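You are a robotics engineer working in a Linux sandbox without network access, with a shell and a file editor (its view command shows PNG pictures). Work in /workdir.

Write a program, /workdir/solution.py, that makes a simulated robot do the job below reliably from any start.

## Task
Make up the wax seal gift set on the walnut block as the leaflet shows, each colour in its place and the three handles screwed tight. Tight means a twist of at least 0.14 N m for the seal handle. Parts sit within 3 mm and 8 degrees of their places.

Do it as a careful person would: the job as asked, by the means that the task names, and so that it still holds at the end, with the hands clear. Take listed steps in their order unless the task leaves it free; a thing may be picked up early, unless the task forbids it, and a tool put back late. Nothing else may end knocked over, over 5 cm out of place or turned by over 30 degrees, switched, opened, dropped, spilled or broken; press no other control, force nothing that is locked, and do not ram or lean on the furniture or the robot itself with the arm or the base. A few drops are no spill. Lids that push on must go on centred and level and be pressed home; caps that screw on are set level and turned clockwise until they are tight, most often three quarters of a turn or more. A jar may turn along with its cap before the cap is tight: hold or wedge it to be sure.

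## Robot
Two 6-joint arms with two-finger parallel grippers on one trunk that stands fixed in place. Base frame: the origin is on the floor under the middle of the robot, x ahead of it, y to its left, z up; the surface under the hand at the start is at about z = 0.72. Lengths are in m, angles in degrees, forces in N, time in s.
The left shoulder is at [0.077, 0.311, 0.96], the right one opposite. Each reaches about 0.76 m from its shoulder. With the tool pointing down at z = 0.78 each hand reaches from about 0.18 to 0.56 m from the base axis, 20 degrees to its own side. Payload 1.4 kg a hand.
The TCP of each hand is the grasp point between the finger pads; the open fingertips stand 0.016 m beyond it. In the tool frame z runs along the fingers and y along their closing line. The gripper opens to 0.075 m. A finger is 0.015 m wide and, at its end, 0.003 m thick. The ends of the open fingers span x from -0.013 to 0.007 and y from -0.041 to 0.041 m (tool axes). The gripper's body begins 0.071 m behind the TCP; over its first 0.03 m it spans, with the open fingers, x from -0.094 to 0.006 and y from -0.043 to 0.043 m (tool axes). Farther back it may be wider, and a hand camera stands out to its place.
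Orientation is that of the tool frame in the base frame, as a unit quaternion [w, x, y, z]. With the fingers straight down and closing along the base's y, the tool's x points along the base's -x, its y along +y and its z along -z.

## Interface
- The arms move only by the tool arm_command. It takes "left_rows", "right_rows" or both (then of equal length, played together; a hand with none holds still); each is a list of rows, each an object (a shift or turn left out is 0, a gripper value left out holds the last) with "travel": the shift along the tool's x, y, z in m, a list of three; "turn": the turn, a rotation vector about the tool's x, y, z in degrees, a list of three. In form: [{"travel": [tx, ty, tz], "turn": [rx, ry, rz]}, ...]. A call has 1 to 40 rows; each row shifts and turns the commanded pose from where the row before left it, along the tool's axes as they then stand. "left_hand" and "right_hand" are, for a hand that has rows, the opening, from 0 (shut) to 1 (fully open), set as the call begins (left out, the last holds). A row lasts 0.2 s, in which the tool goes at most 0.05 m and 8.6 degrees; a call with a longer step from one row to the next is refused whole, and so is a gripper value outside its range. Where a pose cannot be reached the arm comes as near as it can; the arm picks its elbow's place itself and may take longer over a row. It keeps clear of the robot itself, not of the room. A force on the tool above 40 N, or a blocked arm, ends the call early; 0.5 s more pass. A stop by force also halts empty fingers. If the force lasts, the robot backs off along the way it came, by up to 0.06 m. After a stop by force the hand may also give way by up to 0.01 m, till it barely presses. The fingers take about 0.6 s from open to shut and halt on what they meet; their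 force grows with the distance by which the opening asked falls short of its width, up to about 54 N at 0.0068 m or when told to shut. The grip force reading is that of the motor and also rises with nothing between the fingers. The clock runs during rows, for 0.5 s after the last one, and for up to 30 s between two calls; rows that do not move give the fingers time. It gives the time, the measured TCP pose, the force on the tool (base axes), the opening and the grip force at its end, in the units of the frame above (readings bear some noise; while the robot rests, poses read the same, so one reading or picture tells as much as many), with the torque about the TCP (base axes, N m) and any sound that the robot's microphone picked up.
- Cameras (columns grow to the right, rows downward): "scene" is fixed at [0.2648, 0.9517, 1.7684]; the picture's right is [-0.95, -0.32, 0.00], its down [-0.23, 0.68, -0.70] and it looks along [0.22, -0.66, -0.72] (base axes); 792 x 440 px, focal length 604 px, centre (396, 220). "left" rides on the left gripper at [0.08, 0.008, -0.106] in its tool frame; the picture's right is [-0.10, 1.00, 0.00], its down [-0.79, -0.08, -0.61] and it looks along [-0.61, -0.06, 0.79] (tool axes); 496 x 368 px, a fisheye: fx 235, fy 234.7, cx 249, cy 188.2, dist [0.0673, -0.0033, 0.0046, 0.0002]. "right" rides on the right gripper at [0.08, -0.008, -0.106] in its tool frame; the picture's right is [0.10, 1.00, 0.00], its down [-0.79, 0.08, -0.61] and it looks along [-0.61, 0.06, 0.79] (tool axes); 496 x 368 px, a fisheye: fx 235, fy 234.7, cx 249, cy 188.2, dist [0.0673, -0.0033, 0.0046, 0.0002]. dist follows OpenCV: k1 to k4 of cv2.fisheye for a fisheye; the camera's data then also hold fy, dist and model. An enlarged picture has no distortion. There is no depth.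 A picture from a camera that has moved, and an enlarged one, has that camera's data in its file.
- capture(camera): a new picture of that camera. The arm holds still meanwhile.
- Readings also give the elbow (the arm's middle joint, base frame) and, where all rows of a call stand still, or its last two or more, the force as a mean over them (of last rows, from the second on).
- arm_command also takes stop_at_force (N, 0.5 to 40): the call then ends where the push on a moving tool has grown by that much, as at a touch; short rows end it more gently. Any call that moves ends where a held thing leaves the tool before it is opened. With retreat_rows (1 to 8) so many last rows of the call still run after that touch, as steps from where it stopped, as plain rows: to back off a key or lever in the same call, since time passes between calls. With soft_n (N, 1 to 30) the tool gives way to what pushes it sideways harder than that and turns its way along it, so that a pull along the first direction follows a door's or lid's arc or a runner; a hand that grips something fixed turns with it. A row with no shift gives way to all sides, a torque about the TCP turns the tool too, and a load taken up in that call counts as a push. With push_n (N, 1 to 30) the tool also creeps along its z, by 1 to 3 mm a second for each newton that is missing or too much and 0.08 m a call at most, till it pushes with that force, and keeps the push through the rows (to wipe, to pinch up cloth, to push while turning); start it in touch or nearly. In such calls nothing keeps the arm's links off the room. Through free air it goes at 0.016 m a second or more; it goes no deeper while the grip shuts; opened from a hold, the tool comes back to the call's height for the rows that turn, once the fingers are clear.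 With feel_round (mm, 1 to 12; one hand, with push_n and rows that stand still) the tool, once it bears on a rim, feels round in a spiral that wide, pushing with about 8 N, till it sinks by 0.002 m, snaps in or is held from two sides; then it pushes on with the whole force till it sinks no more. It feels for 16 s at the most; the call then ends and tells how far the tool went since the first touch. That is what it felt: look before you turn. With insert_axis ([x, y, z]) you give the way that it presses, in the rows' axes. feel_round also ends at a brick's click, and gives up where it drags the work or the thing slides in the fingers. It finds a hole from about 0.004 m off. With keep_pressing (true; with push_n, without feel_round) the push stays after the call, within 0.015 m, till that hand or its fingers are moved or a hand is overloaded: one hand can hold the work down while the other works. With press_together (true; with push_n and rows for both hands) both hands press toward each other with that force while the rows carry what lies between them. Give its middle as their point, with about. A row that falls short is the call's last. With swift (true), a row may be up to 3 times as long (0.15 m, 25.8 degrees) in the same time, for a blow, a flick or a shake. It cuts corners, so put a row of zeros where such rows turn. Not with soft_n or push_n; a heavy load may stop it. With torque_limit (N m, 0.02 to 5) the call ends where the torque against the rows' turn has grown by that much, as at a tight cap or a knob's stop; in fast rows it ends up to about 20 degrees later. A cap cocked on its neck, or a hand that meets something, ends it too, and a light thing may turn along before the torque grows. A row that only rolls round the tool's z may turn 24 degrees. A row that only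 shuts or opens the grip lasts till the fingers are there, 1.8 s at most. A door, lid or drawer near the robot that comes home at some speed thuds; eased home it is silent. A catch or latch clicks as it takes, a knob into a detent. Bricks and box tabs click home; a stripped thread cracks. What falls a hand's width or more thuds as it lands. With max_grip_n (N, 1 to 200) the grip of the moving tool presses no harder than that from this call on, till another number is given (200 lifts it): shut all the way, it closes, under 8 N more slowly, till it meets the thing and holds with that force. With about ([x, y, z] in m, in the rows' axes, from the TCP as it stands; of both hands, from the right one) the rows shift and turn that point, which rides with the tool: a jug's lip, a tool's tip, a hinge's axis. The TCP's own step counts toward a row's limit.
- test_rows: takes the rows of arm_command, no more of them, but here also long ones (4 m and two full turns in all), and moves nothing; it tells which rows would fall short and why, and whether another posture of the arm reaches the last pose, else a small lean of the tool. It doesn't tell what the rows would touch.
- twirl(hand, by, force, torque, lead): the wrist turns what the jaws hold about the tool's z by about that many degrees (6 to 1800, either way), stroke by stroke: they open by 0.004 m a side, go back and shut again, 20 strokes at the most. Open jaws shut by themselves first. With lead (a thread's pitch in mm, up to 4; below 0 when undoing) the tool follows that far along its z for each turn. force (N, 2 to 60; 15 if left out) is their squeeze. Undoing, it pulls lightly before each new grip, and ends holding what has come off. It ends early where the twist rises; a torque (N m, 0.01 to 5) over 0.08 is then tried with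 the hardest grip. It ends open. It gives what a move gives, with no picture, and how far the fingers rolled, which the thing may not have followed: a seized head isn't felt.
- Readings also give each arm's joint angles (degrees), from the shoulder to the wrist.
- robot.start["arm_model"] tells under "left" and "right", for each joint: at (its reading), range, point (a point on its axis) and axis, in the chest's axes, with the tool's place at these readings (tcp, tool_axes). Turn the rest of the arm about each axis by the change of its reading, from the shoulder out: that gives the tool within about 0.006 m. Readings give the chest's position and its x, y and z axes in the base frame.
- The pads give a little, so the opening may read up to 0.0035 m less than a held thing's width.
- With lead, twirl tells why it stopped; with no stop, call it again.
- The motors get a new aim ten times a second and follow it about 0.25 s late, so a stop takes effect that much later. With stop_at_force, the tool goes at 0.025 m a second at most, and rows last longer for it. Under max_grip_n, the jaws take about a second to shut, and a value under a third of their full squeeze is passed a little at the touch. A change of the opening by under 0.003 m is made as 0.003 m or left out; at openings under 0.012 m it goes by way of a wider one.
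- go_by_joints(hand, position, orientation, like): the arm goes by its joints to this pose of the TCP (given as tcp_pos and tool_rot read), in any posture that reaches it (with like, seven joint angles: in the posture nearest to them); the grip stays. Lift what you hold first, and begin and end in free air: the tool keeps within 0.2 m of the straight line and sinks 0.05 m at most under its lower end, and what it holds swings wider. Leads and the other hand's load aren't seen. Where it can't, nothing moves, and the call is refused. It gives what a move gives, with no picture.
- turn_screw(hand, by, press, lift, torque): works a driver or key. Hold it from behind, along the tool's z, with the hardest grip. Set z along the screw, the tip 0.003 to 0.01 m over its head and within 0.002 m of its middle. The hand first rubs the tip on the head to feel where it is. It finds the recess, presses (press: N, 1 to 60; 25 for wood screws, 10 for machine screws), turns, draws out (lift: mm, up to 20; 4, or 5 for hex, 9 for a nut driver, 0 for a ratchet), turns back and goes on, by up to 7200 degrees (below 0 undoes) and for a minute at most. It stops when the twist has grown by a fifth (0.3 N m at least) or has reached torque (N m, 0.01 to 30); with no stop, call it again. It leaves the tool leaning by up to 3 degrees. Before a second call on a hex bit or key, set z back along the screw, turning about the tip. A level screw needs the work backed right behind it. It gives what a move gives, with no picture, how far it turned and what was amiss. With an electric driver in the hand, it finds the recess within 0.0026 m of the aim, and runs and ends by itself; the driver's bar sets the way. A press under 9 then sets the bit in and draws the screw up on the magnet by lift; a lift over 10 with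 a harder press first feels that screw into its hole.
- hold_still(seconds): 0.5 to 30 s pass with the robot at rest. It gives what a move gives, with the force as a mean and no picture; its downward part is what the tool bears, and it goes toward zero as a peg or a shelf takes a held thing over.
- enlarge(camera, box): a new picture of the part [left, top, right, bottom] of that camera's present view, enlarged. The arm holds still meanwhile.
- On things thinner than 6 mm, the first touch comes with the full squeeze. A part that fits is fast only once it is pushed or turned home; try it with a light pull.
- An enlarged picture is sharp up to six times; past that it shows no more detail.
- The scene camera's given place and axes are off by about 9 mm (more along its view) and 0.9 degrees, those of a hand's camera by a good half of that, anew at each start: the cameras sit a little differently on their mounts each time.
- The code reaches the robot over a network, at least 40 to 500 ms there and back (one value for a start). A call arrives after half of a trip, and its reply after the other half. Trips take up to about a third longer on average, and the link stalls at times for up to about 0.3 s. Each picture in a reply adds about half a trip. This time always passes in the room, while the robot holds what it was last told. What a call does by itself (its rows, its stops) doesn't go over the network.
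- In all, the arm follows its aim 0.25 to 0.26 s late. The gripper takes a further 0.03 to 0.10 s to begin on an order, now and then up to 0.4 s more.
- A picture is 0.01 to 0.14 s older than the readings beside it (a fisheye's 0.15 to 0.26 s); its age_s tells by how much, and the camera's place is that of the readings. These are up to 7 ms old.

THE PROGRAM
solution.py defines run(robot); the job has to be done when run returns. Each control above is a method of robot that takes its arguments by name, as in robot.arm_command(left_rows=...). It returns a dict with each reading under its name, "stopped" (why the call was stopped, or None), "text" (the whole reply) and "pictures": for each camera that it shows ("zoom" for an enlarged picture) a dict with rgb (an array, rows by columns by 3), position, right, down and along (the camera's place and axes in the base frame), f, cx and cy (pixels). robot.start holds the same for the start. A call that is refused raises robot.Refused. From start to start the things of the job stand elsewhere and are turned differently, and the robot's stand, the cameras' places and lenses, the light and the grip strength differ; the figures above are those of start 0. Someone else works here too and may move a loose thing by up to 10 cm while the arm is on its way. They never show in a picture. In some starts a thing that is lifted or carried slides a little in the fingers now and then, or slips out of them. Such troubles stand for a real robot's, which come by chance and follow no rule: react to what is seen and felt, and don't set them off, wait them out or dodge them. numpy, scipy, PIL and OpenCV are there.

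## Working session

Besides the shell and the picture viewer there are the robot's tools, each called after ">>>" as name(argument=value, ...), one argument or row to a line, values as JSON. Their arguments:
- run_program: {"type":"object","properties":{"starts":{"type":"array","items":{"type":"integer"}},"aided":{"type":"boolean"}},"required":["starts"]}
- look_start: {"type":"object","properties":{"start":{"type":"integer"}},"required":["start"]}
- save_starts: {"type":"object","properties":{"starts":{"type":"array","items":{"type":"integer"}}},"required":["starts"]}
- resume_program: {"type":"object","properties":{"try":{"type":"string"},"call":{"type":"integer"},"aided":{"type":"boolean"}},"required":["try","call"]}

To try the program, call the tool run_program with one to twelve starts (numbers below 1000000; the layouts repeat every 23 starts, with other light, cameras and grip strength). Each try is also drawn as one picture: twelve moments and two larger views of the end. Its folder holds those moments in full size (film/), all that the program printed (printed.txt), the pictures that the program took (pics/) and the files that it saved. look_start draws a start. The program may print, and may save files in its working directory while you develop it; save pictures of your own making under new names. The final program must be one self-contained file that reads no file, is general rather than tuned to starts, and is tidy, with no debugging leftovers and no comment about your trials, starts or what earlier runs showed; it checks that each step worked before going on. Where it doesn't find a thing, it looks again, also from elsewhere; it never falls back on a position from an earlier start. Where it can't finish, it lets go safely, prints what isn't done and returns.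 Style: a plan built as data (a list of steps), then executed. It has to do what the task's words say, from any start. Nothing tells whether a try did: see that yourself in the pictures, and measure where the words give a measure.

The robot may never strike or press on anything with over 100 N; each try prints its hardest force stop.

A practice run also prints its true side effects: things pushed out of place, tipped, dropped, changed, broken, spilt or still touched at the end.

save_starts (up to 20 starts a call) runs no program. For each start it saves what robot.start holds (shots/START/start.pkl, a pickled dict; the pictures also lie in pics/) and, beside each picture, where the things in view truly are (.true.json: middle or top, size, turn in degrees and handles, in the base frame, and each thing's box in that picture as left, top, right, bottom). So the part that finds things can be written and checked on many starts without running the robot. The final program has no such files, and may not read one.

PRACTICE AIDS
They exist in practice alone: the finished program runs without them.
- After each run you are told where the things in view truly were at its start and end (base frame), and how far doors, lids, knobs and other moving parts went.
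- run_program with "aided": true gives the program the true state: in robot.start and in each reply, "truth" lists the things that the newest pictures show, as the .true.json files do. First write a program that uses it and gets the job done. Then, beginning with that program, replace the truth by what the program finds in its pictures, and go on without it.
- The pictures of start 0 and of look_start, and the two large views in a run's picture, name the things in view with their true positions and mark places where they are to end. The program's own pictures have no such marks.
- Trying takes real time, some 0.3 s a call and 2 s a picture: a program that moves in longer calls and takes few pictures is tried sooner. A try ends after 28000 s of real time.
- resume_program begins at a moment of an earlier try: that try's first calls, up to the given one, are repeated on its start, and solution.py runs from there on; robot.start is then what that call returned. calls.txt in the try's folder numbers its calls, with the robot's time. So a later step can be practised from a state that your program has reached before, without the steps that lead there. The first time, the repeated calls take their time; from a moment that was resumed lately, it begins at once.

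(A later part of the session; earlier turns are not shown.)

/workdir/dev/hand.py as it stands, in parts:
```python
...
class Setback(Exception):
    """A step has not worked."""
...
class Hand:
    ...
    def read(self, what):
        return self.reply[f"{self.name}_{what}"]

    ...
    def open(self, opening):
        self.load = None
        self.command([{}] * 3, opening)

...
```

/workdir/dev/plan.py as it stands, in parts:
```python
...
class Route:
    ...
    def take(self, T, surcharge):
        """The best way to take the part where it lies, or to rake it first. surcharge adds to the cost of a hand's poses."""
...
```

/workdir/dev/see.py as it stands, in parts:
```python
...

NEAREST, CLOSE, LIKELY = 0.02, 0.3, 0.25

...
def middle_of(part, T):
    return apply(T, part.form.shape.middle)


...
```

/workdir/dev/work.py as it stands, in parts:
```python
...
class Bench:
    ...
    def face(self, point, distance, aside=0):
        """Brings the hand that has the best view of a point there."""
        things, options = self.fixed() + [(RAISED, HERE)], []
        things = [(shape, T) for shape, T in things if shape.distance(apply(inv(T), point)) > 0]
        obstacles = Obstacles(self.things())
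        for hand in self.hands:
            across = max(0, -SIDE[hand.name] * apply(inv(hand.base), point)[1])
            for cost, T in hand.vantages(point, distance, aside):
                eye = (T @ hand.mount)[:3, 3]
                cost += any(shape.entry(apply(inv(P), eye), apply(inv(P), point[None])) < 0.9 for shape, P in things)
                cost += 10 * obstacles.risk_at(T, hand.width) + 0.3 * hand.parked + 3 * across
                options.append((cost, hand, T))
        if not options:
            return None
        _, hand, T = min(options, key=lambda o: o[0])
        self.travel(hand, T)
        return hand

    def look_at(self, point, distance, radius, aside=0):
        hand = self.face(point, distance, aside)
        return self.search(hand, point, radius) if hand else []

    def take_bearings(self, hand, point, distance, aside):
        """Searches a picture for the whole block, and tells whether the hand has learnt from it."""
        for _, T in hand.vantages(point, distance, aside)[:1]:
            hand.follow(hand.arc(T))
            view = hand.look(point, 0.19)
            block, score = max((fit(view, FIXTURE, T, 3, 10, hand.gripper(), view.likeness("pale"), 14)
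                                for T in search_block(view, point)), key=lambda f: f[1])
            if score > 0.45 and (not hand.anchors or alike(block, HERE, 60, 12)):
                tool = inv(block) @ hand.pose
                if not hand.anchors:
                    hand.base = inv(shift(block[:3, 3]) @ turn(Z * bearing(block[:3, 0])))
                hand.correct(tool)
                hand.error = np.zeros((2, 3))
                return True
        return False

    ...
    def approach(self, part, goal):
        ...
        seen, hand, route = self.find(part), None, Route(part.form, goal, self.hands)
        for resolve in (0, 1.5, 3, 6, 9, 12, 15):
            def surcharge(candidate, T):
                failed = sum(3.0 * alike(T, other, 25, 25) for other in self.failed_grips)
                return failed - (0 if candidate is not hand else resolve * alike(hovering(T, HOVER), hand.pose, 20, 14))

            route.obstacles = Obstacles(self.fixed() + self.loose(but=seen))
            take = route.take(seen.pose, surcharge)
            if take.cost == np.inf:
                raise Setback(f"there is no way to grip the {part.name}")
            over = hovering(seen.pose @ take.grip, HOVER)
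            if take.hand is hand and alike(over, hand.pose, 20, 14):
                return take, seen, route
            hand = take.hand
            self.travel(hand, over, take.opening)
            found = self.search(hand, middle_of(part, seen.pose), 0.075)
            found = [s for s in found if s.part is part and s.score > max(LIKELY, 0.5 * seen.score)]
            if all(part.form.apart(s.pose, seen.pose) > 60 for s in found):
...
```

```bash
cd /workdir/dev && python3 - <<'E'
s=open('work.py').read()
a='''    def take_bearings(self, hand, point, distance, aside):
'''
b='''    def look_again(self, point):
        """Takes what has been seen only poorly for mere hints, and looks what really lies round a point."""
        for s in self.sightings:
            s.score = s.score if s.score > CERTAIN else min(s.score, LIKELY)
        self.look_at(point, 0.22, 0.12)

'''
assert s.count(a)==1; s=s.replace(a,b+a)
a='''            if take.cost == np.inf:
'''
assert s.count(a)==1; s=s.replace(a,a+'''                self.look_again(middle_of(part, seen.pose))
''')
a='''        if not options:
            raise Setback(f"there is no room to turn the {name}")
'''
b='''        if not options:
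            self.look_again(bulb[:3, 3])
            raise Setback(f"there is no room to turn the {name}")
'''
assert s.count(a)==1; s=s.replace(a,b)
open('work.py','w').write(s)
s=open('see.py').read()
a="NEAREST, CLOSE, LIKELY = 0.02, 0.3, 0.25"
assert a in s; s=s.replace(a,"NEAREST, CLOSE, LIKELY, CERTAIN = 0.02, 0.3, 0.25, 0.45")
open('see.py','w').write(s)
E
f=../runs/047_start226/trace.txt; a=$(grep -n "STEP 9" $f | head -1 | cut -d: -f1); b=$(grep -n "STEP 10" $f | head -1 | cut -d: -f1); sed -n "${a},${b}p" $f | grep -v -E "anchor|settle| lag |loc q|board q|  ! " | cut -c1-170; OMP_NUM_THREADS=1 python3 c103.py 47 | grep -v "^die [0-9].* 047_start226" | head -40
```

```text
256  478 STEP 9 the hexagonal die in the hexagonal pocket cpu 62
261  493    see hexagonal 0.71 [ 118 -262   -6] t0 TRUE[ 0  1 -1] t0
261  493  take right  cost 0.5 w8 open17 lean40 roll0 skew0 room28
265  499    see hexagonal 0.65 [ 118 -261   -6] t0 TRUE[ 0  0 -1] t0
265  499  take right  cost -1.0 w8 open17 lean40 roll0 skew0 room29
271  509   shut w6.3 g49.4 F [3.4, 0.2, 3.5]
274  512    fit hexagonal die q0.63 at [ 116.  -261.8   19. ] t0.6 moved [-0.1  0.6  0. ] [-1.9 -0.1 -0.4] TRUE[ 0  1 -2] t1
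274  512  put True [  36.  -100.    -6.8] r[  0.   0. 180.]
278  520    fit hexagonal die q0.55 at [  33.4 -102.3   26.3] t0.7 moved [ 0.   0.  -0.1] [-0.1 -0.1  0. ] TRUE[ 2  1 -1] t1
281  523    fit hexagonal die q0.59 at [  34.8 -100.3    7. ] t0.4 moved [ 0.  -0.1  0.2] [-0.1 -0.1  0.1] TRUE[ 2  1 -1] t0
283  527   pressed [-0.7 -0.2  7.6] [ 0.1  0.7 -0.1] F [-5.9, -3.4, 9.8] M [-0.07, 0.08, -0.06] w6.3
284  527    fit hexagonal die q0.60 at [  35.9 -100.2    0.3] t0.3 moved [-0.1 -0.2 -0.2] [0.1 0.  0. ] TRUE[ 2  1 -1] t1
284  527   corner 7.2
287  531    fit hexagonal die q0.59 at [  35.2 -100.5    3.6] t0.5 moved [-0.1  0.1  0.1] [-0.1 -0.1  0. ] TRUE[ 3  1 -1] t1
289  538   pressed [-1.8  1.3  6.5] [0.  0.6 0.2] F [-9.6, -5.0, 10.5] M [-0.06, 0.0, -0.05] w6.3
290  538    fit hexagonal die q0.52 at [  34.9 -100.8   -0.5] t0.6 moved [-0.1  0.  -0.2] [-0.1 -0.1  0.1] TRUE[ 3  2 -1] t1
290  538    fit hexagonal die q0.52 at [  34.9 -100.8   -0.5] t0.6 moved [-0.1  0.  -0.2] [-0.1 -0.1  0.1] TRUE[ 3  2 -1] t1
290  538    fit hexagonal die q0.52 at [  34.9 -100.8   -0.5] t0.6 chosen TRUE[ 3  2 -1] t1
290  538   corner 6.4
293  542    fit hexagonal die q0.59 at [  34.6 -100.1    1.3] t0.2 moved [ 0.1 -0.  -0. ] [ 0.1  0.1 -0. ] TRUE[ 2  1 -1] t1
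295  553   pressed [-1.3 -0.2  6.3] [-0.   0.7  0.2] F [-1.8, -4.3, 12.2] M [-0.1, 0.09, -0.03] w6.3
296  553    fit hexagonal die q0.55 at [  35.6 -100.1   -0.5] t0.3 moved [-0.  -0.1 -0.2] [ 0.2  0.2 -0.1] TRUE[ 2  1 -1] t1
296  553    fit hexagonal die q0.55 at [  35.6 -100.2   -0.5] t0.3 moved [-0.  -0.1 -0.2] [ 0.1  0.2 -0.1] TRUE[ 2  1 -1] t1
296  553    fit hexagonal die q0.55 at [  35.6 -100.1   -0.5] t0.3 chosen TRUE[ 2  1 -1] t1
296  553   corner 6.4
299  557    fit hexagonal die q0.60 at [  33.3 -101.9    2.6] t0.4 moved [-0.  -0.  -0.2] [-0.1 -0.2  0.1] TRUE[ 4  2 -1] t1
301  564   pressed [-0.4  0.8  7. ] [ 0.2 -0.   0.1] F [-7.5, -4.0, 9.2] M [-0.06, 0.0, -0.03] w6.3
302  564    fit hexagonal die q0.52 at [  34.9 -100.8   -0.5] t0.3 moved [-0.   0.1  0.1] [ 0.1  0.2 -0.1] TRUE[ 3  2 -1] t0
302  564    fit hexagonal die q0.52 at [  35.  -100.8   -0.5] t0.3 moved [-0.   0.   0.1] [ 0.1  0.2 -0.1] TRUE[ 3  2 -1] t0
302  564    fit hexagonal die q0.52 at [  34.9 -100.8   -0.5] t0.3 chosen TRUE[ 3  2 -1] t0
302  564   corner 6.4
305  569    fit hexagonal die q0.58 at [ 36.2 -97.6   3.1] t0.1 moved [-0.   0.  -0.3] [-0.2 -0.2  0.1] TRUE[ 3  3 -1] t0
307  576   pressed [-0.5  0.7  8. ] [ 0.2  0.4 -0.2] F [-9.5, -4.5, 10.6] M [-0.08, 0.02, -0.09] w6.3
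308  576    fit hexagonal die q0.60 at [ 36.5 -96.8   1.1] t0.4 moved [-0.2  0.  -0.3] [-0.  -0.1  0. ] TRUE[ 3  2 -1] t1
308  576   corner 8.0
312  581    fit hexagonal die q0.59 at [ 34.2 -98.2   2. ] t0.6 moved [ 0.   0.1 -0.1] [-0. -0.  0.] TRUE[3 2 0] t1
314  591   pressed [-0.4  3.2  7.7] [0.8 0.3 0.3] F [-5.4, -3.0, 11.4] M [-0.14, 0.09, -0.06] w6.3
315  591    fit hexagonal die q0.60 at [ 36.3 -97.4   0.9] t1.0 moved [-0.  -0.1 -0.4] [ 0.  0. -0.] TRUE[ 4  3 -1] t1
315  591   corner 8.0
315  591   corner 8.0
319  596    fit hexagonal die q0.70 at [  34.3 -100.6   -5.6] t0.8 moved [ 0.  -0.8  1.2] [-1.8 -0.6  1.2] TRUE[ 3  2 -2] t0
319  596  sits hexagonal die True 1.7
319  596 STEP 10 the triangular die in the triangular pocket cpu 71
die tries (array([0, 1, 2, 3, 4, 5]), array([30,  7,  1,  1,  1,  1]))
   in 29 out,side,z,Fout,Fz,lean [-0.2 -0.1  2.4 -2.1  3.6 33.6] [0.9 0.8 1.4 2.3 1.5 9. ]
   rim first 7 out,side,z,Fout,Fz,lean [-0.2 -0.3  6.4 -4.7  9.4 34.7] [0.3 0.6 0.6 2.8 0.7 7.2]
   rim later 5 out,side,z,Fout,Fz,lean [ 0.1  1.5  7.1 -7.8 10.8 40.6] [1.  0.8 0.7 2.5 1.  0.5]
stick tries (array([0, 1, 2]), array([40,  1,  1]))
   in 40 out,side,z,Fout,Fz,lean [-0.   0.   2.5 -1.1  4.  18.4] [0.5 0.5 0.5 1.8 1.4 6.9]
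   rim first 1 out,side,z,Fout,Fz,lean [ 0.2  0.5  2.4 -4.   4.4 16. ] [0. 0. 0. 0. 0. 0.]
   rim later 1 out,side,z,Fout,Fz,lean [ 0.1 -0.4  7.  -1.7  9.7 18. ] [0. 0. 0. 0. 0. 0.]
light tries (array([0]), array([10]))
   in 10 out,side,z,Fout,Fz,lean [ 0.1  0.4  2.6 -1.   4.3 28.1] [0.3 0.6 0.5 1.  1.4 8.4]
die 0 6.0 0.2 -0.1 6.6 -2.3 8.2 40 047_start221 304
die 1 0.6 -0.9 0.6 2.2 -5.5 1.6 40 047_start221 310
die 0 6.1 -0.4 -0.6 6.5 -9.4 9.6 41 047_start223 349
die 1 0.3 -0.7 -0.5 2.0 -3.2 3.7 41 047_start223 355
die 0 5.9 0.2 0.6 6.6 -2.2 8.6 31 047_start223 386
die 1 0.6 -0.7 -0.7 2.1 1.1 5.9 31 047_start223 392
die 0 5.2 0.0 -1.3 6.0 -0.8 9.5 20 047_start224 297
die 1 0.1 -0.2 -2.3 2.1 1.3 3.0 20 047_start224 303
die 0 5.9 -0.5 -0.1 6.2 -6.4 10.4 40 047_start225 271
die 1 0.3 -1.0 -0.5 2.0 -6.7 5.4 40 047_start225 277
die 0 5.5 -0.4 -0.7 5.6 -4.8 9.6 31 047_start225 306
die 1 0.2 -0.2 -0.8 1.8 -2.4 3.4 30 047_start225 312
```

```bash
cd /workdir/dev; ls; ls old; wc -l geo.py vis.py things.py hand.py see.py plan.py work.py job.py
```

```text
am.py
build.py
c100.py
c101.py
c102.py
c103.py
c104.py
c14.py
c15.py
c17.py
c19.py
c20.py
c21.py
c22.py
c23.py
c24.py
c25.py
c26.py
c27.py
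c28.py
c28_old.py
c29.py
c30.py
c31.py
c32.py
c33.py
c34.py
c35.py
c36.py
c37.py
c38.py
c39.py
c40.py
c41.py
c42.py
c43.py
c44.py
c45.py
c46.py
c47.py
c48.py
c49.py
c50.py
c51.py
c52.py
c53.py
c54.py
c55.py
c56.py
c57.py
c58.py
c59.py
c60.py
c61.py
c62.py
c63.py
c64.py
c65.py
c66.py
c67.py
c68.py
c69.py
c70.py
c71.py
c72.py
c73.py
c74.pkl
c74.py
c75.py
c76.pkl
c76.py
c77.py
c78.py
c79.py
c80.py
c81.py
c81_30.pkl
c81_31.pkl
c81_h30.pkl
c81_h31.pkl
c82.py
c83.py
c84.py
c85.py
c86.py
c87.py
c88.py
c90.py
c91.py
c92.py
c93.py
c94.py
c95.py
c96.py
c97.py
c98.py
c99.py
cp.py
cq.py
dbg.py
e10.py
e11.py
e12.py
e5.py
e7.py
e8.py
endv.py
err018.pkl
fp.py
geo.py
hand.py
job.py
lib.py
loceval.py
mk.sh
ml.py
mo.py
mont.py
old
ov.py
plan.py
poses018.pkl
poses018b.pkl
rec.py
sb.sh
see.py
sm.sh
sv.py
things.py
tr.py
vis.py
work.py
x1.py
xl.py
c1.py
c10.py
c11.py
c12.py
c13.py
c16.py
c18.py
c2.py
c3.py
c4.py
c5.py
c6.py
c7.py
c8.py
c9.py
e1.py
e2.py
e3.py
e4.py
e6.py
e9.py
explib.py
final032.py
final039.py
final041.py
final045.py
geo.py
grid.py
hand.py
kin.py
rec.py
t1.py
things.py
v020
v023
v024
v025
v026
v030
v031
v039
v041
v044
v045
v046
v047
vis.py
xl.py
  210 geo.py
  151 vis.py
  215 things.py
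  286 hand.py
  279 see.py
  219 plan.py
  541 work.py
   54 job.py
 1955 total
```

```bash
cd /workdir/dev; diff old/v047/work.py work.py; OMP_NUM_THREADS=1 timeout 500 python3 c62.py 2>&1 | tail -20
```

```text
130a131,136
>     def look_again(self, point):
>         """Takes what has been seen only poorly for mere hints, and looks what really lies round a point."""
>         for s in self.sightings:
>             s.score = s.score if s.score > CERTAIN else min(s.score, LIKELY)
>         self.look_at(point, 0.22, 0.12)
> 
260a267
>                 self.look_again(middle_of(part, seen.pose))
466a474
>             self.look_again(bulb[:3, 3])
20
the teal handle stays out of reach
68
```

```bash
cd /workdir/dev; cat work.py
```

```text
# ---------------------------------------------------------------- the work

ON_STUD, SCREWED_HOME, STUD_TOP = 21 * MM, 16 * MM, 25 * MM
PRESS, FARTHER = 5 * MM, (0, 0, 4, 0, -3, 8)
STROKE_OPENING, STROKE_GRIP, STROKE_PACE, TWIST = 43 * MM, 45, 6, 0.2


def seat_of(pocket):
    return shift(np.r_[np.array(POCKETS[pocket][0]) * MM, -POCKET_DEPTH])


def highest_corner(form, T, goal):
    """How far the underside of a part is above where it belongs, at the most."""
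    home = apply(nearest_turn(form, goal, T), form.shape.corners)
    return (apply(T, form.shape.corners) - home)[home[:, 2] < goal[2, 3] + MM, 2].max()


def spiral(radius):
    """Level shifts that wind outward to a radius in mm."""
    return [0.24 * MM * a * np.array([np.cos(a), np.sin(a), 0]) for a in np.sqrt(np.arange(0, (radius / 0.24) ** 2, 11))]


def resting_pose(hand):
    return hand.base @ tool_pose([0.3, 0.45 * SIDE[hand.name], 0.96])


class Bench:
    """The two hands, and what they know of the things on the table."""

    def __init__(self, robot):
        self.hands = [Hand(robot, name) for name in SIDE]
        self.sightings, self.placed, self.upset, self.failed_grips, self.misses = [], {}, set(), [], Counter()

    def fixed(self, but=()):
        return [(PARTS[name].form.shape, T) for name, T in self.placed.items() if name not in but]

    def loose(self, but=None):
        others = [s for s in self.sightings if not (but and s.part is but.part and rivals(s, but))]
        return [(s.part.form.shape, s.pose) for s in others if s.score > LIKELY]

    def things(self):
        return self.fixed() + self.loose()

    # Getting about

    def travel(self, hand, T, opening=None):
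        """Brings a hand to a pose, with the other hand out of the way."""
        for other in self.hands:
            if other is not hand:
                self.park(other)
        self.fly(hand, T, opening)

    def fly(self, hand, T, opening=None):
        """Moves as high over the things as it has to."""
        obstacles, hand.error = Obstacles(self.things()), np.zeros((2, 3))
        paths = [hand.arc(*[shift(Z * max(0, level - P[2, 3])) @ P for P in (hand.pose, T)], T)
                 for level in (-1, 0.06, 0.1, 0.14, 0.19)]
        hand.follow(min(paths, key=lambda path: obstacles.risk(hand, path, max(opening or 0, hand.width))), opening=opening)

    def park(self, hand):
        if not hand.parked:
            self.fly(hand, resting_pose(hand))
            hand.parked = True

    def withdraw(self, hand):
        """Draws a hand back from a thing: upward, or else along its fingers, if that leaves the elbow better bent."""
        up, back = hovering(hand.pose, HOVER), hand.pose @ shift(-HOVER * Z)
        elbows = [joint_angles(hand.name, hand.as_read(T))[2] for T in (up, back)]
        hand.move(up if hand.room(up) > 5 and elbows[0] > min(elbows[1] - 2, BENT_ELBOW - 7) else back)

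    # Looking

    def observe(self, hand, point, radius, doubtful=(), anchor=True, by_board=False):
        """Takes a picture, and corrects the hand's pose by the block and the parts that are surely in their places.

        If asked to, it makes do with the board where the block does not show."""
        view, sure = hand.look(point, radius), [name for name in self.placed if name not in doubtful]
        blockers = hand.gripper() + hand.carried() + self.loose() + self.fixed(but=sure)
        tool, shown = localise(view, hand.pose, point, self.fixed(but=doubtful), blockers)
        if shown:
            hand.correct(tool, anchor=anchor and shown > 0.25)
        elif by_board and (found := orient(view, hand.pose, point, self.fixed(), blockers)):
            hand.correct(*found)
        view.pose, view.shows_block = hand.pose @ hand.mount, shown > 0
        return view

    def search(self, hand, point, radius):
        """Looks for loose parts round a point and brings the sightings up to date."""
        view, blockers = self.observe(hand, point, radius, by_board=True), hand.gripper() + self.fixed()
        found = detect(view, [p for p in PARTS.values() if p.name not in self.placed], blockers, self.sightings)

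        def in_plain_view(s):
            corners = apply(s.pose, s.part.form.shape.corners)
            return (length(corners - view.eye).max() < CLOSE + 0.05 and view.shows(view.pixels(corners), 15).all()
                    and view.hidden(corners + 4 * MM * Z, blockers + [(RAISED, HERE)]).mean() < 0.2)

        def worth(s):
            return s.score / (s.distance + 0.3)

        self.sightings = [s for s in self.sightings if not in_plain_view(s)]
        for new in found:
            older = [s for s in self.sightings if s not in found and rivals(s, new)]
            if all(worth(new) > 0.8 * worth(s) for s in older):
                self.sightings = [s for s in self.sightings if s not in older] + [new]
        return found

    def face(self, point, distance, aside=0):
        """Brings the hand that has the best view of a point there."""
        things, options = self.fixed() + [(RAISED, HERE)], []
        things = [(shape, T) for shape, T in things if shape.distance(apply(inv(T), point)) > 0]
        obstacles = Obstacles(self.things())
        for hand in self.hands:
            across = max(0, -SIDE[hand.name] * apply(inv(hand.base), point)[1])
            for cost, T in hand.vantages(point, distance, aside):
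                eye = (T @ hand.mount)[:3, 3]
                cost += any(shape.entry(apply(inv(P), eye), apply(inv(P), point[None])) < 0.9 for shape, P in things)
                cost += 10 * obstacles.risk_at(T, hand.width) + 0.3 * hand.parked + 3 * across
                options.append((cost, hand, T))
        if not options:
            return None
        _, hand, T = min(options, key=lambda o: o[0])
        self.travel(hand, T)
        return hand

    def look_at(self, point, distance, radius, aside=0):
        hand = self.face(point, distance, aside)
        return self.search(hand, point, radius) if hand else []

    def look_again(self, point):
        """Takes what has been seen only poorly for mere hints, and looks what really lies round a point."""
        for s in self.sightings:
            s.score = s.score if s.score > CERTAIN else min(s.score, LIKELY)
        self.look_at(point, 0.22, 0.12)

    def take_bearings(self, hand, point, distance, aside):
        """Searches a picture for the whole block, and tells whether the hand has learnt from it."""
        for _, T in hand.vantages(point, distance, aside)[:1]:
            hand.follow(hand.arc(T))
            view = hand.look(point, 0.19)
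            block, score = max((fit(view, FIXTURE, T, 3, 10, hand.gripper(), view.likeness("pale"), 14)
                                for T in search_block(view, point)), key=lambda f: f[1])
            if score > 0.45 and (not hand.anchors or alike(block, HERE, 60, 12)):
                tool = inv(block) @ hand.pose
                if not hand.anchors:
                    hand.base = inv(shift(block[:3, 3]) @ turn(Z * bearing(block[:3, 0])))
                hand.correct(tool)
                hand.error = np.zeros((2, 3))
                return True
        return False

    def find_block(self):
        """Each hand finds how its camera sits, and sees the block from several sides."""
        for hand in self.hands:
            hand.follow(hand.arc(resting_pose(hand)), opening=FULL_OPENING)
        for hand in self.hands:
            calibrated = bool(hand.anchors) or hand.calibrate()
            for x, y, aside in ((0.54, 0.03, 0), (0.54, 0.03, 20), (0.5, 0.2, 0), (0.5, -0.12, 0), (0.38, 0.03, 0)):
                point = np.array([x, y * SIDE[hand.name], 0.72 - TABLE])
                if not calibrated:
                    hand.follow(hand.arc(tool_pose([0.35, point[1] + 0.15 * SIDE[hand.name], 0.96], aside)))
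                    calibrated = hand.calibrate()
                if calibrated and not hand.anchors:
                    self.take_bearings(hand, point, 0.42, aside)
            if not hand.anchors:
                raise Setback("the block was not found")
            for distance, aside in ((0.32, 35), (0.32, -35), (0.25, 0)):
                self.take_bearings(hand, np.zeros(3), distance, aside * SIDE[hand.name])
            self.park(hand)

    def survey(self, aside=0):
        for x, y in ((0.11, 0.13), (0.11, 0.39), (-0.16, 0.39), (-0.16, 0.13),
                     (-0.16, -0.13), (-0.16, -0.39), (0.11, -0.39), (0.11, -0.13)):
            self.look_at(np.array([x, y, -15 * MM]), 0.36, 0.165, aside)

    def find(self, part):
        """Looks closely wherever a part may be, from several sides, till it is seen well."""
        for aside, enough in ((0, 0.38), (35, 0.32), (-35, 0.26)):
            tried = []
            if aside:
                self.survey(aside / 2)
            for _ in range(5):
                leads = [s for s in self.sightings if s.part.colour == part.colour
                         and all(length(middle_of(s.part, s.pose) - p) > 0.03 for p in tried)]
                if not leads:
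                    break
                lead = max(leads, key=lambda s: s.score + 1 if s.part is part else s.distance - s.score)
                spot = middle_of(lead.part, lead.pose)
                found = self.look_at(spot, 0.2, 0.06 if lead.score > LIKELY else 0.12, aside)
                good = [s for s in found if s.part is part and s.score > enough]
                if good:
                    return max(good, key=lambda s: s.score)
                near = [s for s in found if s.part.colour == part.colour and length(middle_of(s.part, s.pose) - spot) < 0.03]
                if not any(s.score > LIKELY for s in near):
                    self.look_at(spot, 0.34, 0.17, aside)
                tried.append(spot)
        raise Setback(f"the {part.name} was not found")

    def watch(self, hand, spot=None, first=False):
        """Looks how the part sits in the fingers, and tells its pose. Over a spot of the block, the block has to show too."""
        part, hold, _ = hand.load
        view = self.observe(hand, middle_of(part, hand.pose @ inv(hold)) if spot is None else spot, part.form.shape.radius + 0.03)
        if spot is not None and not view.shows_block:
            raise Setback(f"the block does not show under the {part.name}")
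        T, score = in_fingers(view, part, hand.pose @ inv(hold), hand.pose, hand.gripper() + self.fixed(),
                              firm=part.form is HANDLE and not first)
        if score < 0.22:
            raise Setback(f"the {part.name} does not show in the fingers")
        hand.load = hand.load._replace(hold=inv(T) @ hand.pose)
        return T

    def sits(self, view, hand, name, slack=0):
        """Whether a picture shows a part where it was put."""
        part, goal = PARTS[name], self.placed[name]
        T, score = refit(view, part, goal, hand.gripper() + self.fixed([name]), 3, [1.5, 1.5, 3])
        return score > 0.3 and astray(view, part.form, T, goal) < part.form.play + slack

    def amiss(self, *names, slack=0):
        """The parts that are not in their places, after looks from other sides too where that is in doubt."""
        places = {name: middle_of(PARTS[name], self.placed[name]) for name in names if name in self.placed}
        amiss = []
        for half in (-1, 1):
            doubtful = [name for name in places if places[name][1] * half > 0]
            for aside in (0, 35, -35):
                middle = np.mean([places[name] for name in doubtful], 0) if doubtful else None
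                if doubtful and (hand := self.face(middle, 0.24, aside)):
                    view = self.observe(hand, middle, 0.085, doubtful)
                    doubtful = [name for name in doubtful if not self.sits(view, hand, name, slack)]
            amiss += doubtful
        return amiss

    def check(self, *names):
        """A part that is out of place counts as loose again; a handle, or a die under one, as not yet tight."""
        amiss = self.amiss(*names)
        for name, T in [(name, self.placed[name]) for name in amiss]:
            handles = {other for other, P in self.placed.items() if PARTS[other].form is HANDLE and length(P[:2, 3] - T[:2, 3]) < 0.01}
            self.upset |= handles
            if not handles:
                self.lose(PARTS[name], T)
        if amiss:
            raise Setback(f"not in place: {', '.join(amiss)}")

    def lose(self, part, T):
        """Notes where to look first for a part that is loose."""
        self.placed.pop(part.name, None)
        self.upset.add(part.name)
        middle = middle_of(part, T)
        self.sightings.append(Sighting(part, shift(Z * min(0, 0.03 - GROUND.gap(middle))) @ T, LIKELY, CLOSE))

    # Handling

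    def approach(self, part, goal):
        """Brings an open hand over a part, ready for a grip from which there is a way to the goal.

        With every new look it becomes less ready to change over to another grip. A grip from over which the part
        looks quite different, or does not show, counts as failed."""
        seen, hand, route = self.find(part), None, Route(part.form, goal, self.hands)
        for resolve in (0, 1.5, 3, 6, 9, 12, 15):
            def surcharge(candidate, T):
                failed = sum(3.0 * alike(T, other, 25, 25) for other in self.failed_grips)
                return failed - (0 if candidate is not hand else resolve * alike(hovering(T, HOVER), hand.pose, 20, 14))

            route.obstacles = Obstacles(self.fixed() + self.loose(but=seen))
            take = route.take(seen.pose, surcharge)
            if take.cost == np.inf:
                self.look_again(middle_of(part, seen.pose))
                raise Setback(f"there is no way to grip the {part.name}")
            over = hovering(seen.pose @ take.grip, HOVER)
            if take.hand is hand and alike(over, hand.pose, 20, 14):
                return take, seen, route
            hand = take.hand
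            self.travel(hand, over, take.opening)
            found = self.search(hand, middle_of(part, seen.pose), 0.075)
            found = [s for s in found if s.part is part and s.score > max(LIKELY, 0.5 * seen.score)]
            if all(part.form.apart(s.pose, seen.pose) > 60 for s in found):
                self.failed_grips.append(seen.pose @ take.grip)
            if found:
                seen = max(found, key=lambda s: s.score)
            else:
                self.lose(part, seen.pose)
                seen, hand = self.find(part), None
        raise Setback(f"the {part.name} is not seen the same way twice")

    def scoop(self, hand, form, grip, take):
        """With slanting jaws, sets the lower fingertip on the ground, slides it up to a part and keeps it down."""
        side = -int(np.sign(grip[2, 1]))
        finger = apply(grip @ shift(side * Y * take.opening / 2), FINGERS[side].corners)
        ahead = unit(-side * grip[:3, 1] * [1, 1, 0])
        touching = shift(-Z * (SURFACE.gap(finger).min() + MM)) @ grip
        path = [shift(ahead * mm * MM) @ touching for mm in form.scooping]
        hand.follow(between(hand.pose, path[0], 4 * MM) + path, pressing=True)
        for mm in (3, 5, 7):
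            if hand.read("contact_force")[2] < 9:
                hand.follow([shift(-Z * mm * MM) @ path[-1]], pressing=True)

    def draw_near(self, rake, T):
        path = [T @ P for P in rake.path]
        down, up = ([shift(Z * mm * MM) @ P for mm in range(3, 25, 3)] for P in (path[0], path[-1]))
        rake.hand.move(down[-1], 10 * MM)
        rake.hand.follow(down[::-1] + path + up)

    def pick_up(self, part, goal):
        """Takes a part. Where grips keep missing, it tries farther and nearer, which the camera is least sure of."""
        for _ in range(8):
            take, seen, route = self.approach(part, goal)
            if isinstance(take, Take):
                break
            self.draw_near(take, seen.pose)
        else:
            raise Setback(f"the {part.name} stays out of reach")
        hand, grip = take.hand, seen.pose @ take.grip
        sight = unit(middle_of(part, seen.pose) - (hand.pose @ hand.mount)[:3, 3])
        grip = shift(sight * FARTHER[self.misses[part.name] % len(FARTHER)] * MM) @ grip
        self.failed_grips.append(grip)
        self.misses[part.name] += 1
        hand.move(hovering(grip, 24 * MM), opening=take.opening)
        if take.makeshift and abs(grip[2, 1]) > 0.38:
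            self.scoop(hand, part.form, grip, take)
        else:
            hand.move(grip, 5 * MM, stop_at_force=10)
        hand.shut(part.form.squeeze)
        give = part.form.squeeze * PAD_GIVE
        excess = hand.width + give - take.width
        if not -3.5 < excess / MM < (6.5 if take.makeshift else 3.5):
            raise Setback(f"the fingers have missed the {part.name}")
        hand.load = Load(part, take.hold, take.width + excess / 2)
        self.sightings = [s for s in self.sightings if s.part is not part or (s.score > LIKELY and not rivals(s, seen))]
        hand.move(shift(0.015 * Z) @ hovering(hand.pose, HOVER - 0.015))
        hand.load = Load(part, part.form.as_felt(take.hold, hand.width + give), hand.width + give)
        self.watch(hand, first=True)
        self.failed_grips.pop()
        del self.misses[part.name]
        return take, route

    def release(self, hand):
        hand.open(hand.load.width + 2 * NARROW_GAP + MM)
        self.withdraw(hand)

    def set_down(self, hand, T):
        part, hold, _ = hand.load
        self.travel(hand, shift(Z * 0.04) @ T @ hold)
        with suppress(Setback):
            self.watch(hand)
        hand.move(shift(Z * 0.02) @ T @ hand.load.hold)
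        lowest = apply(T, part.form.shape.corners)[:, 2].min()
        hand.move(shift(Z * (TABLE - PRESS - lowest)) @ T @ hand.load.hold, 4 * MM, pressing=True)
        self.release(hand)
        self.lose(part, T)

    def fetch(self, part, goal):
        """Gets a part into a hand in such a way that it can be put at its goal."""
        for _ in range(5):
            take, route = self.pick_up(part, goal)
            hand = take.hand
            T, arrived = route.put(hand, hand.load.hold, hand.load.width, take.makeshift)
            if T is None:
                raise Setback(f"the {part.name} is held awkwardly")
            if arrived:
                return hand, T
            self.set_down(hand, T)
        raise Setback(f"the {part.name} does not come to lie handily")

    def gather(self):
        """Brings in the handles that lie far off or behind the block, while none stands on it in the arms' way."""
        def awkward(point):
            return remote(self.hands, point) or (point[0] > 0.075 and abs(point[1]) < 0.15)

        for part in [part for part in PARTS.values() if part.form is HANDLE]:
            seen = max((s for s in self.sightings if s.part is part), key=lambda s: s.score, default=None)
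            if seen and awkward(middle_of(part, seen.pose)):
                take, route = self.pick_up(part, seat_of("square pocket") @ shift(Z * ON_STUD))
                T, _ = route.put(take.hand, take.hand.load.hold, take.hand.load.width, makeshift=True)
                if T is None:
                    raise Setback(f"there is no place for the {part.name}")
                self.set_down(take.hand, T)

    def insert(self, hand, goal, depth):
        """Lines the held part up over its goal, where a rim stands this high, and lowers it home.

        A stick that catches on the rim with one end is tried again toward the other. Otherwise a part that catches
        feels round, also nearer and farther, which the camera is least sure of."""
        part, obstacles, spot = hand.load.part, Obstacles(self.things()), middle_of(hand.load.part, goal)
        aside, downhill = np.zeros(3), None

        def above(height):
            return shift(Z * height + aside) @ goal @ hand.load.hold

        self.travel(hand, above(depth + 25 * MM))
        T = self.watch(hand)
        away = unit((spot - (hand.pose @ hand.mount)[:3, 3]) * [1, 1, 0])
        skid = part.form.skid * unit(2 * unit(hand.pose[:3, 2] * [1, 1, 0]) + unit(hand.outward(spot)))
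        for farther, radius in ((0, 0), (0, 3), (0, 4.5), (-2, 3), (4, 3), (-2, 4.5)):
            step, radius = (farther * away, radius) if downhill is None else (2 * downhill, 0)
            goal, aside = nearest_turn(part.form, goal, T), aside + step * MM
            crowding = obstacles.crowding(above(depth - MM)[None], *np.full((2, 1), hand.width))
            if crowding == np.inf or hand.room(above(0)) < 2 or (radius and hand.ease(above(depth)) < STRETCHED + 3):
                break
            hand.follow([above(depth + mm * MM) for mm in (14, 9, 4)])
            self.watch(hand, spot)
            down = [above(z) for z in np.linspace(depth + 3 * MM, depth - PRESS, 4)]
            hand.follow(down + [shift(p - skid) @ down[-1] for p in spiral(radius)] + [above(-2.5 * MM)], pressing=True)
            T = self.watch(hand, spot)
            is_low = highest_corner(part.form, T, goal) < max(depth / 2, 3.2 * MM * bool(radius))
            if is_low and length(middle_of(part, T)[:2] - spot[:2]) < 5 * MM:
                return goal
            downhill = -np.sign(T[2, 0] * T[0, 0]) * X if part.form is STICK and abs(T[2, 0]) > 0.03 else None
        if part.form is HANDLE or highest_corner(part.form, T, goal) > depth + 3 * MM:
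            raise Setback(f"the {part.name} does not go in")
        return goal

    def put(self, name, goal, depth):
        part = PARTS[name]
        hand, goal = self.fetch(part, goal)
        self.placed[name] = self.insert(hand, goal, depth)
        self.sightings = [s for s in self.sightings if s.part is not part]
        self.release(hand)
        return hand

    def lay(self, name, pocket):
        if name not in self.placed:
            hand, part = self.put(name, seat_of(pocket), POCKET_DEPTH), PARTS[name]
            view = self.observe(hand, middle_of(part, self.placed[name]), part.form.shape.radius + 0.03, [name])
            if not self.sits(view, hand, name):
                self.check(name)

    def recover(self):
        """After a setback, sets down what is still held and takes the hands out of the things."""
        for hand in self.hands:
            if hand.holding:
                with suppress(Setback):
                    self.put_aside(hand)
            if hand.holding:
                with suppress(Setback):
                    hand.move(shift(Z * (TABLE - hand.pose[2, 3])) @ hand.pose, 5 * MM, stop_at_force=8, pressing=True)
            if hand.load:
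                self.lose(hand.load.part, hand.carried()[0][1])
            if hand.anchors and not hand.parked:
                with suppress(Setback):
                    hand.open(max(hand.width + 8 * MM, 15 * MM))
                    self.withdraw(hand)

    def put_aside(self, hand):
        hand.move(shift(Z * 0.03) @ hand.pose)
        part, hold, width = hand.load
        T, _ = Route(part.form, HERE, self.hands, Obstacles(self.things())).put(hand, hold, width, makeshift=True)
        if T is not None:
            self.set_down(hand, T)

    # Screwing

    def in_sight(self, eye, name, die, radius):
        """Whether the other parts leave a view of where a handle meets its die."""
        joint = apply(self.placed[die], ring(polygon(4, radius), SCREWED_HOME))
        return not concealed(eye, joint, self.fixed([name, die])).any()

    def stroke(self, name, die):
        """The hand and the poses for a long clockwise stroke round a standing handle, with steep fingers if possible."""
        obstacles, options = Obstacles(self.fixed([name]) + self.loose()), []
        bulb = shift(np.r_[self.placed[name][:2, 3], 58 * MM + (ON_STUD + SCREWED_HOME) / 2 - POCKET_DEPTH])
        for hand, lean in product(self.hands, range(10, 56, 5)):
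            poses = np.array([bulb @ tool_pose([0, 0, 0], heading, lean) @ shift(-PADS) for heading in range(720, 0, -6)])
            back = poses @ shift(-HOVER * Z)
            elbow = np.minimum(hand.angles(poses), hand.angles(back))[:, 2]
            free = (hand.room(poses) > 12) & (hand.room(back) > 6) & (elbow > BENT_ELBOW + 3)
            free[free] = obstacles.crowding(poses[free], *np.outer([STROKE_OPENING, 27 * MM], np.ones(free.sum()))) < 2.5
            for first, last in np.flatnonzero(np.diff(np.r_[False, free, False])).reshape(-1, 2):
                spare = max(0, last - first - 25) // 2
                run = poses[first + spare:last - spare]
                while len(run) and not self.in_sight((run[-1] @ hand.mount)[:3, 3], name, die, 11 * MM):
                    run = run[:-1]
                options += [(min(len(run), 25) - np.interp(lean, [0, 40, 55], [0, 5, 16]), hand, run)] * int(len(run) > 5)
        if not options:
            self.look_again(bulb[:3, 3])
            raise Setback(f"there is no room to turn the {name}")
        return max(options, key=lambda o: o[0])[1:]

    def examine(self, hand, name, die):
        """Looks how far a handle has gone down on its die, unless another part is in the way."""
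        seat, blockers = self.placed[die], hand.gripper() + self.fixed([name, die])
        view = self.observe(hand, seat[:3, 3] + 0.03 * Z, 0.06, [name], anchor=False)
        if self.in_sight(view.eye, name, die, 6 * MM):
            D, _ = refit(view, PARTS[die], seat, blockers + [(HANDLE.shape, self.placed[name])], 4, [0.7, 0.7, 3], np.zeros(3))
            H, score = refit(view, PARTS[name], D @ inv(seat) @ self.placed[name], blockers, 3, [0.4, 0.4, 3], np.zeros(3))
            if score < LIKELY:
                raise Setback(f"the {name} does not show on its die")
            self.placed[name] = seat @ shift(Z * np.clip((inv(D) @ H)[2, 3], SCREWED_HOME, ON_STUD))

    def is_down(self, name, die):
        return self.placed[name][2, 3] - self.placed[die][2, 3] < SCREWED_HOME + 1.5 * MM

    def rehearse(self, hand, poses, name, die):
        """Goes backward along a stroke with open fingers, and tells the poses to aim at so as to follow it truly."""
        self.travel(hand, poses[-1] @ shift(-HOVER * Z), STROKE_OPENING)
        self.examine(hand, name, die)
        marks, errors = [len(poses) - 1, len(poses) // 2, 0], []
        for last, mark in zip(marks[:1] + marks, marks):
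            hand.follow(between(hand.pose, poses[last], 10 * MM) + list(poses[mark:last][::-1]), STROKE_PACE)
            self.examine(hand, name, die)
            errors.append(hand.error)
        errors = interp1d(marks, errors, axis=0)(range(len(poses)))
        return np.array([nudged(T, *-error) for T, error in zip(poses, errors)])

    def twist(self, hand, poses, piece):
        """Turns through a stroke piece by piece, and tells how far it got and whether the handle withstood."""
        for end in range(piece, len(poses) + piece - 1, piece):
            hand.follow(shift(-Z * PRESS) @ poses[end - piece + 1:end + 1], STROKE_PACE, pressing=True)
            if hand.read("wrist_torque")[2] > TWIST:
                return end, True
        return len(poses), False

    def screw_on(self, name, die):
        """Sets a handle on its die's stud and turns it stroke by stroke, till it has twice withstood the twist."""
        if self.amiss(name, slack=6 * MM):
            self.lose(PARTS[name], self.placed[name])
            self.check(die)
        if die not in self.placed:
            raise Setback(f"the {die} is not in its pocket")
        if name not in self.placed:
            self.upset.add(die)
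            self.put(name, self.placed[die] @ shift(Z * ON_STUD), STUD_TOP - ON_STUD)
            self.upset.remove(die)
        hand, poses = self.stroke(name, die)
        poses, stops, turned = self.rehearse(hand, poses, name, die), 0, 0
        while turned < 3000 and stops < 4:
            hand.error = np.zeros((2, 3))
            hand.shut(STROKE_GRIP if turned < 2000 else 200)
            if abs(hand.width - 26 * MM) > 3 * MM:
                raise Setback(f"the fingers have missed the {name}")
            end, withstood = self.twist(hand, poses, 5 if stops or self.is_down(name, die) else len(poses))
            hand.open(STROKE_OPENING)
            self.examine(hand, name, die)
            stops, turned = (stops + 1) * withstood, turned + 6 * end
            if stops > 1 and self.is_down(name, die):
                self.placed[name] = self.placed[die] @ shift(Z * SCREWED_HOME)
                with suppress(Setback):
                    self.withdraw(hand)
                return
            hand.error = np.zeros((2, 3))
            hand.follow(poses[end::-1], STROKE_PACE)
        raise Setback(f"the {name} does not get tight")
```

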